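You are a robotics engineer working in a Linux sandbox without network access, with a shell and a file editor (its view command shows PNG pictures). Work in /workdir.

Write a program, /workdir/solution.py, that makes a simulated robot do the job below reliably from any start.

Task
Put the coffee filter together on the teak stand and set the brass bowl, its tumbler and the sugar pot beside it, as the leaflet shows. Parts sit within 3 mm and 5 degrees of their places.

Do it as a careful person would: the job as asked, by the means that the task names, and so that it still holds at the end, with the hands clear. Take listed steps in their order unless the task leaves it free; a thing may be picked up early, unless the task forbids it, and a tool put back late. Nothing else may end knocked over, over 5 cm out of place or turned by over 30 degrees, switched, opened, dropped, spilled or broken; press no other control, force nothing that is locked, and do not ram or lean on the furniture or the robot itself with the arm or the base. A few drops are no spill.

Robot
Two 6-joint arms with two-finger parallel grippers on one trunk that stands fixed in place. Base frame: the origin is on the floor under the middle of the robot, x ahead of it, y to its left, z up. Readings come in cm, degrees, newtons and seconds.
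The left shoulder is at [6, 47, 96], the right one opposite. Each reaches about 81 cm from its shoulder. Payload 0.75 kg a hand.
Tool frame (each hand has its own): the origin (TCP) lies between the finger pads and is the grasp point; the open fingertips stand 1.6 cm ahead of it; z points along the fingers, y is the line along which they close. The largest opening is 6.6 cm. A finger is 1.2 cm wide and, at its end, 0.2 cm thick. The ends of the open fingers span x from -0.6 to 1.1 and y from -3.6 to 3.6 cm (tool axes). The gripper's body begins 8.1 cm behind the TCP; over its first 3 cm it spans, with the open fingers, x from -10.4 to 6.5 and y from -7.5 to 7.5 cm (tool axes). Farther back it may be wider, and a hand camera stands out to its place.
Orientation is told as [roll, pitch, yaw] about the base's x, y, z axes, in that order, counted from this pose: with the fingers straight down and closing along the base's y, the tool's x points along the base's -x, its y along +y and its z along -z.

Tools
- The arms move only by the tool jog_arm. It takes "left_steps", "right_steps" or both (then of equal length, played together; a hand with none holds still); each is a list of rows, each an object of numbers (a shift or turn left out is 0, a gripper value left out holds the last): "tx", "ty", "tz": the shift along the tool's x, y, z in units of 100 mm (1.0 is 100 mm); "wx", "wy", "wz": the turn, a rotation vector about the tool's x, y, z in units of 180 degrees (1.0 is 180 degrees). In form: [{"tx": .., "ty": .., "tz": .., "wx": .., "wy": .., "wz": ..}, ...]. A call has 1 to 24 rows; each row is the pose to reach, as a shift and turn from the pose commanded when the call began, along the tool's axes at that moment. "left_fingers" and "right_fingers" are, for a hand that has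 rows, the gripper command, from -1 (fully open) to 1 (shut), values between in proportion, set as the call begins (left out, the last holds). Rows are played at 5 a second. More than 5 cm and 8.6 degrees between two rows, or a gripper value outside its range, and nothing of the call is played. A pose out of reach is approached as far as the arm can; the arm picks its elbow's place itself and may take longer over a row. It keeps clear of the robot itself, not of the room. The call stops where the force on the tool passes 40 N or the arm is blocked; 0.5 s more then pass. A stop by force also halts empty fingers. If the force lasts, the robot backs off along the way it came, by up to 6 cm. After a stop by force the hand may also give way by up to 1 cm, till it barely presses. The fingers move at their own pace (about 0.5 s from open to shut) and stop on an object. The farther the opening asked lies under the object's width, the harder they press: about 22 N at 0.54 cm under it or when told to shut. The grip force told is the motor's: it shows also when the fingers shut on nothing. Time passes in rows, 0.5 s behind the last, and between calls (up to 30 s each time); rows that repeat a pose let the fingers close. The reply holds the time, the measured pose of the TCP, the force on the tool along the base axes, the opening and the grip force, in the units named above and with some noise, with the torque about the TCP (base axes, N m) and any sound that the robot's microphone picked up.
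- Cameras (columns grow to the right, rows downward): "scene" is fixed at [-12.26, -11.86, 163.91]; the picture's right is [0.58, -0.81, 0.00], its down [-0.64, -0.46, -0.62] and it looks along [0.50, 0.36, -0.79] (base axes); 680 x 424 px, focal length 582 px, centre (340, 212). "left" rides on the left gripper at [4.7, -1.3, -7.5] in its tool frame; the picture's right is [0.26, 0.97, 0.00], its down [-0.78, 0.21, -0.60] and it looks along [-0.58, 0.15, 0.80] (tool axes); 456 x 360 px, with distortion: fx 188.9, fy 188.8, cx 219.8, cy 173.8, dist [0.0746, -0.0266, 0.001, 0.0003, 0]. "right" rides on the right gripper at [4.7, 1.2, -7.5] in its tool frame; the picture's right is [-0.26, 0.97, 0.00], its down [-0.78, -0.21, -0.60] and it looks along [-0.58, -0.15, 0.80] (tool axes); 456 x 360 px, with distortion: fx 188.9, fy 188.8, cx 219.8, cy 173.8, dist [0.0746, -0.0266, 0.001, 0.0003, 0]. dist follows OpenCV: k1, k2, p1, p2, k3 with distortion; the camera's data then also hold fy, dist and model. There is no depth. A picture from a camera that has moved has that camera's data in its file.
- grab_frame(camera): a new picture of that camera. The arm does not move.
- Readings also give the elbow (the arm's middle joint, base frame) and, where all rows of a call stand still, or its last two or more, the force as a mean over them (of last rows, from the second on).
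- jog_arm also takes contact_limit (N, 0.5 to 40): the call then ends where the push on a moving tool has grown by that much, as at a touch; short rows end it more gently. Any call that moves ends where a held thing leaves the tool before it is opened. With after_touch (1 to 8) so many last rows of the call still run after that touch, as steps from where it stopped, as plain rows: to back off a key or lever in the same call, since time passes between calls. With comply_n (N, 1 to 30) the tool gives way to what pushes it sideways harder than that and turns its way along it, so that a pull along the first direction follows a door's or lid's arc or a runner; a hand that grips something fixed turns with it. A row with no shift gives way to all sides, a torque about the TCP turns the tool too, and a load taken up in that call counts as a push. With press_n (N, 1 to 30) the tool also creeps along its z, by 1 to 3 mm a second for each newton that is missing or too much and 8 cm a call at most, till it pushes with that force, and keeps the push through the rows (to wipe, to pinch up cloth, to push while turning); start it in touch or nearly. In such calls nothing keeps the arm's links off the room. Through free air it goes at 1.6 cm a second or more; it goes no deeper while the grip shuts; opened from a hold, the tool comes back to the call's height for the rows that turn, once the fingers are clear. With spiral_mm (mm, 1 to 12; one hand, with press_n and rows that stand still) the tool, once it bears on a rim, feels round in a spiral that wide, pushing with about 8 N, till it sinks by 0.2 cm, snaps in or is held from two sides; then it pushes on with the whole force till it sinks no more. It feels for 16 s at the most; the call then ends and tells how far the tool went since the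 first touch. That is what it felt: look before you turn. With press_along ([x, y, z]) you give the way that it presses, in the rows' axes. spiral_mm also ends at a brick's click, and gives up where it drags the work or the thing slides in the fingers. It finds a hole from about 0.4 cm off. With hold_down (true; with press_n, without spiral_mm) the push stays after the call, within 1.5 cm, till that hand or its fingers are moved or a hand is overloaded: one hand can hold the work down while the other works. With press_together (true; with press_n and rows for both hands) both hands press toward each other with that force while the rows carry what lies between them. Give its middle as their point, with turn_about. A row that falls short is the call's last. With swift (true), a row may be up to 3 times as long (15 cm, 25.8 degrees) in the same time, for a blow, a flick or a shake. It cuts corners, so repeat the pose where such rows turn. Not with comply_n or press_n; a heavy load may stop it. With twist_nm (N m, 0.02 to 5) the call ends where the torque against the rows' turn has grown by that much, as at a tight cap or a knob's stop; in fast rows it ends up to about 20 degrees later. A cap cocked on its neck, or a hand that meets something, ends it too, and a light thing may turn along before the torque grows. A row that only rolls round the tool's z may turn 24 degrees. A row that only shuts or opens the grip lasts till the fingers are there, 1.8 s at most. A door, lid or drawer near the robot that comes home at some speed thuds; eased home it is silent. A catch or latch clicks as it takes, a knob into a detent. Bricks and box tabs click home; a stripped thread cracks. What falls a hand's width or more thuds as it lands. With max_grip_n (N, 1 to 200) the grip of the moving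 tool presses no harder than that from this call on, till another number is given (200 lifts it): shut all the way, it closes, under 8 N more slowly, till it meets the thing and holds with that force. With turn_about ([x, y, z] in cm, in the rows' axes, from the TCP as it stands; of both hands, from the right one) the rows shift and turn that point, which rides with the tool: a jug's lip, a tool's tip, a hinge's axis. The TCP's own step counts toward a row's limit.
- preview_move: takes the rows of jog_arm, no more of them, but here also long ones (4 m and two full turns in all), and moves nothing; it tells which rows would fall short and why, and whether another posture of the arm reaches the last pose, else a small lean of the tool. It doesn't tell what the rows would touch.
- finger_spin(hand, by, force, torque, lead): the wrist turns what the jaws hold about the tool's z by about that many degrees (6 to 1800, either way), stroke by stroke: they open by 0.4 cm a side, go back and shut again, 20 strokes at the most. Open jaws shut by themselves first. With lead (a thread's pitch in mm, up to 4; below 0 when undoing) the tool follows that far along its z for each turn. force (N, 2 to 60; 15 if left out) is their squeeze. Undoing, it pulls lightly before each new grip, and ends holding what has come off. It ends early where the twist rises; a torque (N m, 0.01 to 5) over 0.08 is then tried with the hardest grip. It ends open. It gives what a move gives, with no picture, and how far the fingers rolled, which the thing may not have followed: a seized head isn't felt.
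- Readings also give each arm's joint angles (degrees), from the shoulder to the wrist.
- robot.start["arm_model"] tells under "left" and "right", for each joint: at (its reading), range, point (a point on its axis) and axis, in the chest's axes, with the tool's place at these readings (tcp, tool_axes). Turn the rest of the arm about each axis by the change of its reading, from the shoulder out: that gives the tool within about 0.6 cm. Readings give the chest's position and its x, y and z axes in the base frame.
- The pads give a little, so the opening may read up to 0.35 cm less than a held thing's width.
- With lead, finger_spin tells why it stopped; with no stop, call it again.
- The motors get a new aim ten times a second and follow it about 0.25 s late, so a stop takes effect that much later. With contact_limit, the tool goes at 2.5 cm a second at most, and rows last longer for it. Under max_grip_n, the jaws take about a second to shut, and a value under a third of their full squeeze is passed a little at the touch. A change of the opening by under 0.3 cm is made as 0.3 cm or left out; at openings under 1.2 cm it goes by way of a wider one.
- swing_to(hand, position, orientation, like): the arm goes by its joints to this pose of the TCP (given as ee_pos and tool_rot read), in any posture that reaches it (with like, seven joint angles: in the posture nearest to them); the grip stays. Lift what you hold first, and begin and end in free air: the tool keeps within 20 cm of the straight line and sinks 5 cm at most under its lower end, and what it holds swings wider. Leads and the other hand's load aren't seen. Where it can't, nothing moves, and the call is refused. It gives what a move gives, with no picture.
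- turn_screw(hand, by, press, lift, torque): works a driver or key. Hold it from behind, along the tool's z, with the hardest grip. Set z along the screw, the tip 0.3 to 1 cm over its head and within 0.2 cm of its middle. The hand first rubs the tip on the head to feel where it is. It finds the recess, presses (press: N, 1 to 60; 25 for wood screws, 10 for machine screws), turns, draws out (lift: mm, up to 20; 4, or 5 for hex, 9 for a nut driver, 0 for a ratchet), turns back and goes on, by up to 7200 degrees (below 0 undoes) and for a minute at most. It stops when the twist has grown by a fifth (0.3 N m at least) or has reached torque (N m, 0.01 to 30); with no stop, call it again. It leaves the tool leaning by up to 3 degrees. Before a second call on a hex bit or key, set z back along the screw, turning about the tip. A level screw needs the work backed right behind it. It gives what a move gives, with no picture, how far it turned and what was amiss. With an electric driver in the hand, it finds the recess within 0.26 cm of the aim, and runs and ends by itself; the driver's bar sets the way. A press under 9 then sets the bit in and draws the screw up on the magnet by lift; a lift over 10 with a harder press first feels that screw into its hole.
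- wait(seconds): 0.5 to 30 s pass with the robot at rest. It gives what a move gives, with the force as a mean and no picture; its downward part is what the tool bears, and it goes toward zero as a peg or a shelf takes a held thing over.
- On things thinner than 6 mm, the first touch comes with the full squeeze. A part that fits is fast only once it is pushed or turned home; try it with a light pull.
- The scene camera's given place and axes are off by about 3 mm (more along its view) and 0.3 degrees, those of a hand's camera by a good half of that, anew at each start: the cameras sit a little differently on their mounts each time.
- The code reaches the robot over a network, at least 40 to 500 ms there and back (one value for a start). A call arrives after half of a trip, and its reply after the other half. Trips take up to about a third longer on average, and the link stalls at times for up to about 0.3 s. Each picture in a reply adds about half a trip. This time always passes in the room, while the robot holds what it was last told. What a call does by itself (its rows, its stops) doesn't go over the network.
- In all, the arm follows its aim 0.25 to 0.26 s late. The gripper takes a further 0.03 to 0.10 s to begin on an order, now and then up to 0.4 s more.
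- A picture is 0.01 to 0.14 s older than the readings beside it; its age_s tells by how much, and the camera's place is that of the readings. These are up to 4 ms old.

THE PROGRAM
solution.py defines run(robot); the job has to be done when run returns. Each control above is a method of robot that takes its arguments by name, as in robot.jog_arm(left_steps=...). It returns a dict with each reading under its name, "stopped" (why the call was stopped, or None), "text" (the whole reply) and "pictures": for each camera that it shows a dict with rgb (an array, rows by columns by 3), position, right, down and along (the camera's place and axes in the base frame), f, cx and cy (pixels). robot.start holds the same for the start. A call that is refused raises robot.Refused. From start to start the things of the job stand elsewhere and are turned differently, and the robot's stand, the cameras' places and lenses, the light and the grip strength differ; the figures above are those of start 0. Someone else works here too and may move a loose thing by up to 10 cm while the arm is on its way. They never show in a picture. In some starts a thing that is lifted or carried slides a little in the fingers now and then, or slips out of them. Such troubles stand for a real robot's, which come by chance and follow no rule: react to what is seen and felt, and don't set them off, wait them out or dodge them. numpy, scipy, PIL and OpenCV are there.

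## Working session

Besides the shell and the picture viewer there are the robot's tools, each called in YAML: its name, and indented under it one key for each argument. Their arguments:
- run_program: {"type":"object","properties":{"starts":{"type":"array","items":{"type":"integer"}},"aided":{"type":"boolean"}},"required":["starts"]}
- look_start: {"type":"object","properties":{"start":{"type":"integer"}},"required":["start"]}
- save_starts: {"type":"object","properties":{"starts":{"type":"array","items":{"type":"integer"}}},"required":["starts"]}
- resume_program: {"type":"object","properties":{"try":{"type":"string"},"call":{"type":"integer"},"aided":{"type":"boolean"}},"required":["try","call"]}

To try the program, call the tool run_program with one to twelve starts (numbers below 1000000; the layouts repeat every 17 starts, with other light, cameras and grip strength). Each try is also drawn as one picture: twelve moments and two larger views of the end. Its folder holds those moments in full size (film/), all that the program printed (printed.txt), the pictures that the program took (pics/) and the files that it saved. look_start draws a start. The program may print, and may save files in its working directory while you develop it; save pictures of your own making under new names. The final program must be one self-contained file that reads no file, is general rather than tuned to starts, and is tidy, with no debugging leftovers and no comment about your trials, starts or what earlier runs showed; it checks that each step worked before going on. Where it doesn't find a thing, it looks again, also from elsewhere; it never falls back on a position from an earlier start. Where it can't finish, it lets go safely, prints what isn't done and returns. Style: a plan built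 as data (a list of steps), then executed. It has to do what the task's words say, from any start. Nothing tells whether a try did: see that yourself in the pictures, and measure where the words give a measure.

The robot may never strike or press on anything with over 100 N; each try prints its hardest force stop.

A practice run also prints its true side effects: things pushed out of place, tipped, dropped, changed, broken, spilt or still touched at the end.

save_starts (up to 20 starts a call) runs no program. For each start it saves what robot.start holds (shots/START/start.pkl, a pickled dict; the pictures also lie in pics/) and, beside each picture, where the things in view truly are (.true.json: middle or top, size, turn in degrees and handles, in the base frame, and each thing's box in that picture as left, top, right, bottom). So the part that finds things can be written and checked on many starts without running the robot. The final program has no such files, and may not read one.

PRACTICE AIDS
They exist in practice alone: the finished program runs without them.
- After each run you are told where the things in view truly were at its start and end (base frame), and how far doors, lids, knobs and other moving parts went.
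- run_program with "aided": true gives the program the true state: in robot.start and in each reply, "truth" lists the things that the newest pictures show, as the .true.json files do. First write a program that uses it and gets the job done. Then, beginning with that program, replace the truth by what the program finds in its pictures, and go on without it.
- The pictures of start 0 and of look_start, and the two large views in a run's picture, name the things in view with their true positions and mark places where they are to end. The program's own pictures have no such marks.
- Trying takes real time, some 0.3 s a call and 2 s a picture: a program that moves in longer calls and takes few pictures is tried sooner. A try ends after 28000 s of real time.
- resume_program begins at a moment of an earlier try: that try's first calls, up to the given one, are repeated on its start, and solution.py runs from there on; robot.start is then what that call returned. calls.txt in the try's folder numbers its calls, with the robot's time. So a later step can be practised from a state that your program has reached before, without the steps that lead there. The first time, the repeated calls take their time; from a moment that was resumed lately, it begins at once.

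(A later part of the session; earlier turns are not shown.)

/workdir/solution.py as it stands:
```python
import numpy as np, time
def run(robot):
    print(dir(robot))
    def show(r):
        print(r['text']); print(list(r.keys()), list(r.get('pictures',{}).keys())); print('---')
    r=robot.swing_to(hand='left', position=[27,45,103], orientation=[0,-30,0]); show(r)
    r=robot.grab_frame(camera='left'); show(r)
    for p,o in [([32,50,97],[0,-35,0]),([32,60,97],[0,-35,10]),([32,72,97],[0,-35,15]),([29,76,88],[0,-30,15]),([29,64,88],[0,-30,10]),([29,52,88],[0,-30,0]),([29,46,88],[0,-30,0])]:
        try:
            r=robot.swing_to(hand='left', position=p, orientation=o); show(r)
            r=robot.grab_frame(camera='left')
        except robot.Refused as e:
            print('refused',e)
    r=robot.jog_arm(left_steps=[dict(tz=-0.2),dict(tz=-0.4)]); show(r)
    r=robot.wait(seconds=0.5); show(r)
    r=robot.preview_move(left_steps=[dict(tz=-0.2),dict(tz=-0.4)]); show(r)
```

View /tmp/g.png

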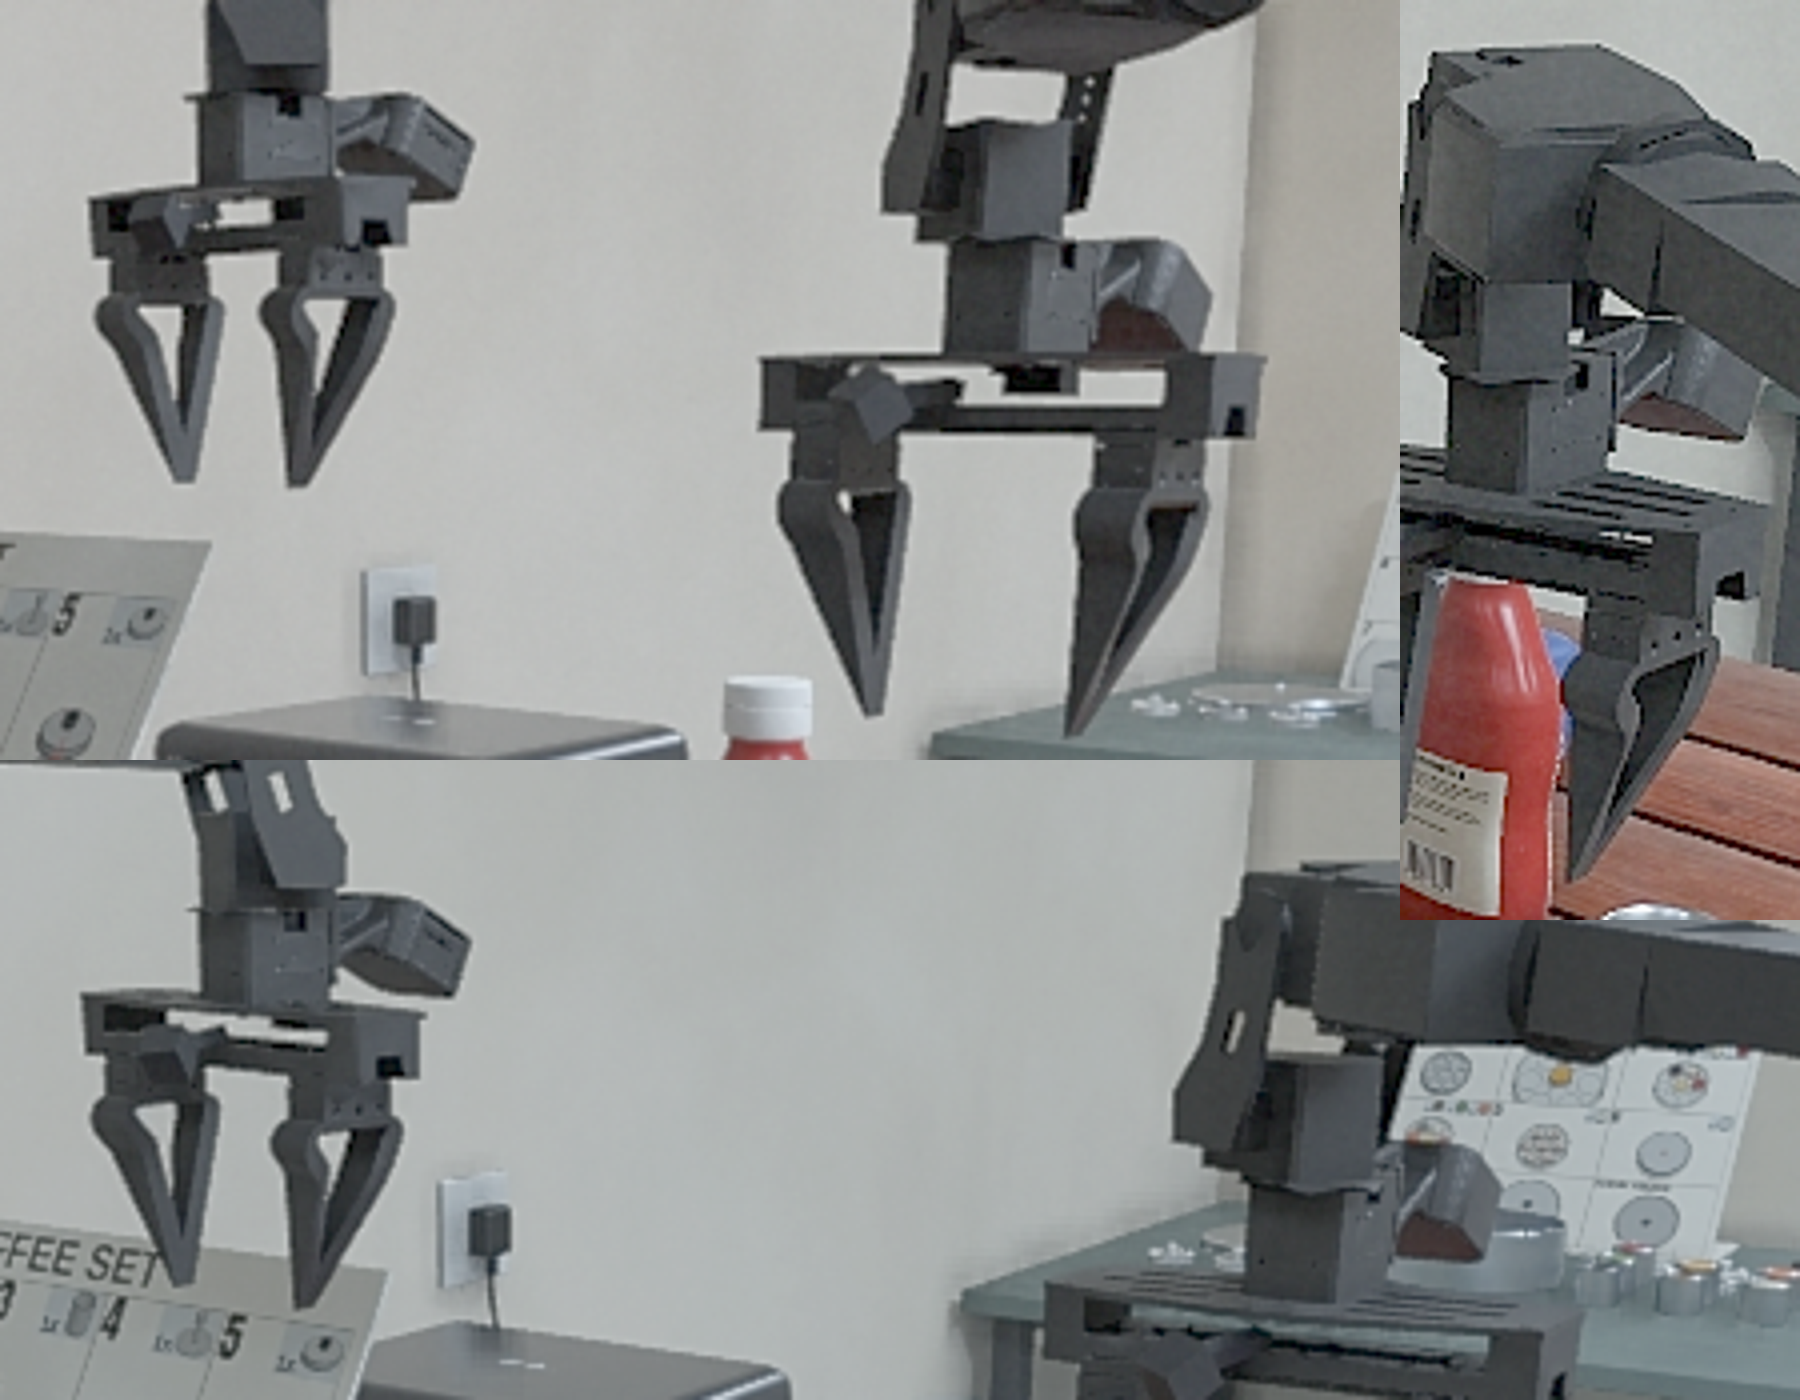

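```bash
mkdir -p /workdir/dev; cd /workdir; cat > dev/base.py <<'E'
import numpy as np, pickle, time
from scipy.spatial.transform import Rotation as Rot
R0=np.diag([-1.,1,-1])
def pose(p,rpy):
    T=np.eye(4); T[:3,:3]=Rot.from_euler('xyz',rpy,degrees=True).as_matrix()@R0; T[:3,3]=p; return T
def rpy_of(T): return Rot.from_matrix(T[:3,:3]@R0).as_euler('xyz',degrees=True)
def inv(T):
    I=np.eye(4); I[:3,:3]=T[:3,:3].T; I[:3,3]=-T[:3,:3].T@T[:3,3]; return I
J=[0,1,3,4,5,6]
class Kin:
    def __init__(s,start,side):
        m=start['arm_model'][side]; c=np.array(start['chest position'])
        s.at=np.array(m['at'])[J]; s.pt=np.array(m['point'])[J]+c; s.ax=np.array(m['axis'])[J]; s.ax/=np.linalg.norm(s.ax,axis=1)[:,None]
        s.range=np.array(m['range'])[J]
        s.T0=np.eye(4); s.T0[:3,:3]=Rot.from_matrix(np.array(m['tool_axes']).T).as_matrix(); s.T0[:3,3]=np.array(m['tcp'])+c
    def fk(s,q,jac=False):
        T=np.eye(4); P=[];A=[]
        for p,a,d in zip(s.pt,s.ax,np.radians(q-s.at)):
            P.append(T[:3,:3]@p+T[:3,3]); A.append(T[:3,:3]@a)
            S=np.eye(4); S[:3,:3]=Rot.from_rotvec(a*d).as_matrix(); S[:3,3]=p-S[:3,:3]@p; T=T@S
        T=T@s.T0
        if not jac: return T
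        P=np.array(P);A=np.array(A)
        return T,np.vstack([np.cross(A,T[:3,3]-P).T,A.T]),P
    def ik(s,T,q):
        q=np.array(q,float)
        for i in range(60):
            F,Jm,_=s.fk(q,True)
            e=np.r_[T[:3,3]-F[:3,3],20*Rot.from_matrix(T[:3,:3]@F[:3,:3].T).as_rotvec()]
            if np.abs(e).max()<1e-4: break
            Jm=Jm*np.array([1,1,1,20,20,20])[:,None]
            d=np.degrees(np.linalg.solve(Jm.T@Jm+0.01*np.eye(6),Jm.T@e))
            q+=d*min(1,20/np.abs(d).max())
        return q
class Arm:
    def __init__(s,robot,side,log):
        s.r=robot;s.side=side;s.log=log; s.last=robot.start; s.cmd=s.read(); s.kin=Kin(robot.start,side)
    def read(s): return pose(s.last[s.side+'_ee_pos'],s.last[s.side+'_tool_rot'])
    def q(s): return np.array(s.last[s.side+'_joint angles'])[J]
    def rec(s,kind,r):
        s.last=r; s.log.append(dict(kind=kind,side=s.side,cmd=s.cmd.copy(),r={k:v for k,v in r.items()}))
        if r['stopped']: print('STOPPED',r['text'])
        return r
    def swing(s,T):
        r=s.r.swing_to(hand=s.side,position=list(map(float,T[:3,3])),orientation=list(map(float,rpy_of(T))),like=list(s.last[s.side+'_joint angles']))
        s.cmd=T.copy(); return s.rec('swing',r)
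    def line(s,T,step=3.,deg=6.,hold=1,fingers=None,**kw):
        D=inv(s.cmd)@T; w=Rot.from_matrix(D[:3,:3]).as_rotvec()
        n=max(1,int(np.ceil(max(np.linalg.norm(D[:3,3])/step,np.degrees(np.linalg.norm(w))/deg))))
        if n+hold>24:
            M=np.eye(4); M[:3,3]=D[:3,3]/2; M[:3,:3]=Rot.from_rotvec(w/2).as_matrix()
            s.line(s.cmd@M,step,deg,0,fingers,**kw); return s.line(T,step,deg,hold,fingers,**kw)
        rows=[dict(zip(['tx','ty','tz','wx','wy','wz'],map(float,np.r_[D[:3,3]/10,w/np.pi]*min(1,(i+1)/n)))) for i in range(n+hold)]
        a={s.side+'_steps':rows}; a.update(kw)
        if fingers is not None: a[s.side+'_fingers']=fingers
        r=s.r.jog_arm(**a); s.cmd=T.copy(); return s.rec('line',r)
    def wait(s,t): return s.rec('wait',s.r.wait(seconds=t))
    def look(s,cam=None):
        r=s.r.grab_frame(camera=cam or s.side); p=r['pictures'][cam or s.side]
        s.log.append(dict(kind='pic',side=s.side,cam=cam or s.side,pic=p,cmd=s.cmd.copy(),truth=r.get('truth'),r=s.last)); return p
def truth(r):
    t=r['truth']
    t=t['things'] if isinstance(t,dict) else t
    return {x['name']:x for x in t}
E
cat > dev/e1.py <<'E'
def run(robot):
    log=[]
    try:
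        print(type(robot.start['truth']))
        L=Arm(robot,'left',log); R=Arm(robot,'right',log)
        tr=truth(robot.start); S=np.array(tr['teak coffee stand']['centre']); S[2]=0
        def at(dx,dy,z,rpy=(0,0,0)): return pose(S+[dx,dy,z],rpy)
        R.swing(pose([30,-35,105],[0,0,0]))
        L.look('scene')
        L.line(at(-16,8,102)); L.look()
        for T in [at(-13,8,95),at(-12,8,88),at(-12,8,84.5),at(-12,1,86),at(-12,1,83),at(-13,-7,90),at(-13,-7,87),at(-4,0,88),at(-4,8,88),at(-4,-8,88),
                  at(-2,0,90,(0,0,-90)),at(0,9,88,(0,0,-90)),at(0,9,83,(0,0,-90)),at(0,9,88,(20,0,-90)),at(0,12,90,(0,20,-90)),at(-1,19,88,(0,-25,-90)),at(-1,20,85.5,(0,-25,-90)),
                  at(-12,17,89,(0,-25,-90)),at(-13,17.5,86.5,(0,-25,-90)),at(-13,8,92,(0,0,-45)),at(-13,8,92,(0,0,0))]:
            if abs(rpy_of(T)[1]-20)<1 or abs(rpy_of(T)[0]-20)<1: continue
            L.line(T,hold=3); L.look()
        base=at(-6,5,92)
        L.line(base,hold=3)
        for ax in range(3):
            for d in [0.2,0.4,0.6,0.8,1.2,1.0,0.8,0.6,0.4,0.2,0,-0.4,-0.2,0]:
                T=base.copy(); T[ax,3]+=d; L.line(T,hold=1)
            L.look()
        for t in [1,2,4,8,16]: L.wait(t)
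        L.look()
        T=base.copy(); T[0,3]+=0.1; L.swing(T); L.swing(base)
        L.line(at(-22,14,102))
        R.last=L.last
        R.swing(at(-14,-18,100))
        for T in [at(-13,-18,92),at(-13,-18,85),at(-13,-8,92),at(-13,-7,87),at(-2,-21,92),at(-1,-21,85),at(-1,-21,82.5),at(-1,-12,90),at(-1,-9,82),at(-4,0,84),at(-2,0,88,(0,0,90)),at(-2,-9,88,(0,0,90)),at(-2,-9,88,(0,0,45))]:
            R.line(T,hold=3); R.look()
    finally:
        pickle.dump(dict(log=log,start=robot.start),open('log.pkl','wb'))
E
python3 - <<'E'
import sys; sys.path.insert(0,'/workdir/dev')
from base import *
for rpy in [(0,-25,-90),(0,25,-90)]:
    print(pose([0,0,0],rpy)[:3,:3].T.round(2))
s=pickle.load(open('/workdir/shots/0/start.pkl','rb'))
k=Kin(s,'left')
for q in [[10.5,-48.6,138.7,-5.5,61.5,11.7],[-55.8,-11.7,129.1,34.4,41.5,-63.0]]:
    T=k.fk(np.array(q)); print(T[:3,3],rpy_of(T))
E
```

```text
[[-0.    0.91 -0.42]
 [ 1.    0.    0.  ]
 [ 0.   -0.42 -0.91]]
[[-0.    0.91  0.42]
 [ 1.    0.    0.  ]
 [-0.    0.42 -0.91]]
[ 26.88393845  44.84901542 102.78601376] [ -0.16235778 -28.91941651  -0.11549713]
[31.64431921 71.45386438 96.22123473] [ -0.76790093 -33.92424818  14.99690976]
```

```bash
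cd /workdir; sed -i 's/(0,-25,-90)/(0,25,-90)/g' dev/e1.py; cat dev/base.py dev/e1.py > solution.py
```

```text
(no output)
```

run_program:
  starts: [0]
  aided: true

```text
start 0: the program ran to its end; ended at 192 s after 124 calls; force stops 0; side effects: none; picture: runs/004_start0/film.png
truly, at the start (base frame, cm): empty lower pot middle [49.4, 37.9, 79.0], turned -92.0 degrees; upper coffee pot middle [37.2, 35.2, 79.6], turned -159.0 degrees; coffee plunger middle [38.7, 25.5, 78.0], turned -96.0 degrees; filter lid middle [39.0, 18.1, 77.3], turned -90.0 degrees; brass bowl middle [50.3, -3.6, 78.0], turned -90.0 degrees; brass tumbler middle [36.7, 10.1, 79.7], turned -91.0 degrees; sugar pot middle [36.8, -0.6, 78.1], turned 114.0 degrees; leaflet middle [44.4, 63.5, 89.3], turned -90.0 degrees; cucumber round middle [40.8, -14.3, 77.5], turned 52.0 degrees; tomato ketchup bottle flip lid middle [62.5, 20.0, 96.0], turned to -0.0 degrees (shut 0.0, open 150.0); dial middle [61.0, 33.0, 80.8], turned to 0.0 degrees (shut 0.0, open 355.0); kitchen timer middle [61.0, 33.0, 77.7], turned 90.0 degrees; teak coffee stand middle [50.5, 17.3, 76.9], turned -90.0 degrees; cucumber round middle [40.8, -21.8, 77.5], turned 115.0 degrees; tomato ketchup bottle middle [62.5, 20.0, 85.8], turned 82.0 degrees; tomato round middle [48.2, -18.0, 77.6], turned 134.0 degrees
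truly, at the end (base frame, cm): empty lower pot middle [49.4, 37.9, 79.0], turned -92.0 degrees; upper coffee pot middle [37.2, 35.2, 79.6], turned -159.0 degrees; coffee plunger middle [38.7, 25.5, 78.0], turned -96.0 degrees; filter lid middle [39.0, 18.1, 77.3], turned -90.0 degrees; brass bowl middle [51.4, -0.7, 78.0], turned -95.0 degrees; brass tumbler middle [36.8, 10.9, 79.7], turned -89.0 degrees; sugar pot middle [38.2, -5.1, 78.1], turned 82.0 degrees; cucumber round middle [40.8, -14.3, 77.5], turned 52.0 degrees; tomato round middle [48.2, -18.0, 77.6], turned 134.0 degrees; cucumber round middle [40.8, -21.8, 77.5], turned 115.0 degrees; pale wooden board middle [44.5, -25.5, 76.6], turned -90.0 degrees; tomato round middle [48.2, -25.5, 77.6], turned 6.0 degrees; cucumber round middle [40.8, -29.2, 77.5], turned -11.0 degrees; small steel dip bowl middle [61.2, 0.0, 77.8], turned 90.0 degrees; tomato round middle [48.2, -33.0, 77.6], turned -83.0 degrees; steel bowl of green chutney middle [62.2, -25.0, 78.2], turned 90.0 degrees
truly, parts that move: tomato ketchup bottle flip lid turns from 0 (shut) to 150 (open) degrees: -0 at the start, -0 to -0 on the way, -0 at the end; dial turns from 0 (shut) to 355 (open) degrees: 0 at the start, 0 to 0 on the way, 0 at the end; lunch box lid turns from 0 (shut) to 105 (open) degrees: -0 at the start, -0 to -0 on the way, -0 at the end
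<class 'list'>
```

```bash
cd /workdir; ls runs/004_start0; cat > dev/mont.py <<'E'
import sys,pickle,numpy as np,cv2
sys.path.insert(0,'/workdir/dev')
def montage(ims,path,cols=4,scale=1,labels=None):
    ims=[cv2.resize(i,None,fx=scale,fy=scale,interpolation=cv2.INTER_CUBIC) if scale!=1 else i.copy() for i in ims]
    h=max(i.shape[0] for i in ims);w=max(i.shape[1] for i in ims)
    W=np.zeros((h*((len(ims)+cols-1)//cols),w*cols,3),np.uint8)
    for k,i in enumerate(ims):
        i=np.ascontiguousarray(i)
        if labels: cv2.putText(i,str(labels[k]),(4,16),0,0.5,(0,255,255),1)
        W[h*(k//cols):h*(k//cols)+i.shape[0],w*(k%cols):w*(k%cols)+i.shape[1]]=i
    cv2.imwrite(path,W[...,::-1])
E
python3 - <<'E'
import sys; sys.path.insert(0,'/workdir/dev')
from base import *; from mont import *
D=pickle.load(open('/workdir/runs/004_start0/log.pkl','rb'))
P=[(i,e) for i,e in enumerate(D['log']) if e['kind']=='pic' and e['cam']!='scene']
for i,e in P:
    t={x['name']:x['centre'][:2] for x in e['truth']}
    print(i,e['cam'],e['cmd'][:3,3].round(1),[ (n,t.get(n)) for n in ['brass bowl','brass tumbler','sugar pot']])
for k,side in enumerate(['left','right']):
    Q=[(i,e) for i,e in P if e['cam']==side][:20]
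    montage([e['pic']['rgb'][::-1,::-1] for i,e in Q],f'/tmp/m{k}.png',4,1,[i for i,e in Q])
E
```

```text
calls.txt
film
film.png
log.pkl
pics
printed.txt
solution.py
3 left [ 34.5  25.3 102. ] [('brass bowl', [50.3, -3.6]), ('brass tumbler', [36.7, 10.1]), ('sugar pot', [36.8, -0.6])]
5 left [37.5 25.3 95. ] [('brass bowl', [50.3, -3.6]), ('brass tumbler', [36.7, 10.1]), ('sugar pot', [36.8, -0.6])]
7 left [38.5 25.3 88. ] [('brass bowl', [50.3, -3.6]), ('brass tumbler', [36.7, 10.1]), ('sugar pot', [36.8, -0.6])]
9 left [38.5 25.3 84.5] [('brass bowl', [50.3, -3.6]), ('brass tumbler', [36.7, 10.1]), ('sugar pot', [36.8, -0.6])]
11 left [38.5 18.3 86. ] [('brass bowl', [50.3, -3.6]), ('brass tumbler', [36.7, 10.1]), ('sugar pot', [36.8, -0.6])]
13 left [38.5 18.3 83. ] [('brass bowl', [50.3, -3.6]), ('brass tumbler', [36.7, 10.1]), ('sugar pot', [36.8, -0.6])]
15 left [37.5 10.3 90. ] [('brass bowl', [50.3, -3.6]), ('brass tumbler', [36.7, 10.1]), ('sugar pot', [36.8, -0.6])]
17 left [37.5 10.3 87. ] [('brass bowl', [50.3, -3.6]), ('brass tumbler', [36.7, 10.1]), ('sugar pot', [36.8, -0.6])]
19 left [46.5 17.3 88. ] [('brass bowl', [50.3, -3.6]), ('brass tumbler', [36.7, 10.1]), ('sugar pot', [36.8, -0.6])]
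21 left [46.5 25.3 88. ] [('brass bowl', [50.3, -3.6]), ('brass tumbler', [36.7, 10.1]), ('sugar pot', [36.8, -0.6])]
23 left [46.5  9.3 88. ] [('brass bowl', [50.3, -3.6]), ('brass tumbler', [36.7, 10.1]), ('sugar pot', [36.8, -0.6])]
25 left [48.5 17.3 90. ] [('brass bowl', [50.3, -3.6]), ('brass tumbler', [36.7, 10.1]), ('sugar pot', [36.8, -0.6])]
27 left [50.5 26.3 88. ] [('brass bowl', [50.3, -3.6]), ('brass tumbler', [36.7, 10.1]), ('sugar pot', [36.8, -0.6])]
29 left [50.5 26.3 83. ] [('brass bowl', [50.3, -3.6]), ('brass tumbler', [36.7, 10.1]), ('sugar pot', [36.8, -0.6])]
31 left [49.5 36.3 88. ] [('brass bowl', [50.3, -3.6]), ('brass tumbler', [36.7, 10.1]), ('sugar pot', [36.8, -0.6])]
33 left [49.5 37.3 85.5] [('brass bowl', [50.3, -3.6]), ('brass tumbler', [36.7, 10.1]), ('sugar pot', [36.8, -0.6])]
35 left [38.5 34.3 89. ] [('brass bowl', [50.3, -3.6]), ('brass tumbler', [36.7, 10.1]), ('sugar pot', [36.8, -0.6])]
37 left [37.5 34.8 86.5] [('brass bowl', [50.3, -3.6]), ('brass tumbler', [36.7, 10.1]), ('sugar pot', [36.8, -0.6])]
39 left [37.5 25.3 92. ] [('brass bowl', [50.3, -3.6]), ('brass tumbler', [36.7, 10.1]), ('sugar pot', [36.8, -0.6])]
41 left [37.5 25.3 92. ] [('brass bowl', [50.3, -3.6]), ('brass tumbler', [36.7, 10.1]), ('sugar pot', [36.8, -0.6])]
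57 left [44.5 22.3 92. ] [('brass bowl', [50.3, -3.6]), ('brass tumbler', [36.7, 10.1]), ('sugar pot', [36.8, -0.6])]
72 left [44.5 22.3 92. ] [('brass bowl', [50.3, -3.6]), ('brass tumbler', [36.7, 10.1]), ('sugar pot', [36.8, -0.6])]
87 left [44.5 22.3 92. ] [('brass bowl', [50.3, -3.6]), ('brass tumbler', [36.7, 10.1]), ('sugar pot', [36.8, -0.6])]
93 left [44.5 22.3 92. ] [('brass bowl', [50.3, -3.6]), ('brass tumbler', [36.7, 10.1]), ('sugar pot', [36.8, -0.6])]
99 right [37.5 -0.7 92. ] [('brass bowl', [50.3, -3.6]), ('brass tumbler', [36.7, 10.1]), ('sugar pot', [36.8, -0.6])]
101 right [37.5 -0.7 85. ] [('brass bowl', [50.3, -3.6]), ('brass tumbler', [36.7, 10.1]), ('sugar pot', [36.8, -0.6])]
103 right [37.5  9.3 92. ] [('brass bowl', [50.3, -3.6]), ('brass tumbler', [36.7, 10.1]), ('sugar pot', [36.8, -0.6])]
105 right [37.5 10.3 87. ] [('brass bowl', [50.3, -3.6]), ('brass tumbler', [36.8, 10.9]), ('sugar pot', [36.8, -0.6])]
107 right [48.5 -3.7 92. ] [('brass bowl', [50.3, -3.6]), ('brass tumbler', [36.8, 10.9]), ('sugar pot', [39.2, -5.1])]
109 right [49.5 -3.7 85. ] [('brass bowl', [50.4, -3.4]), ('brass tumbler', [36.8, 10.9]), ('sugar pot', [39.2, -5.1])]
111 right [49.5 -3.7 82.5] [('brass bowl', [51.2, -2.7]), ('brass tumbler', [36.8, 10.9]), ('sugar pot', [39.2, -5.1])]
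113 right [49.5  5.3 90. ] [('brass bowl', [51.8, -0.6]), ('brass tumbler', [36.8, 10.9]), ('sugar pot', [39.2, -5.1])]
115 right [49.5  8.3 82. ] [('brass bowl', [52.0, -0.5]), ('brass tumbler', [36.8, 10.9]), ('sugar pot', [39.2, -5.1])]
117 right [46.5 17.3 84. ] [('brass bowl', [52.0, -0.4]), ('brass tumbler', [36.8, 10.9]), ('sugar pot', [39.2, -5.1])]
119 right [48.5 17.3 88. ] [('brass bowl', [51.4, -0.7]), ('brass tumbler', [36.8, 10.9]), ('sugar pot', [39.2, -5.1])]
121 right [48.5  8.3 88. ] [('brass bowl', [51.4, -0.7]), ('brass tumbler', [36.8, 10.9]), ('sugar pot', [38.2, -5.3])]
123 right [48.5  8.3 88. ] [('brass bowl', [51.4, -0.7]), ('brass tumbler', [36.8, 10.9]), ('sugar pot', [38.2, -5.1])]
```

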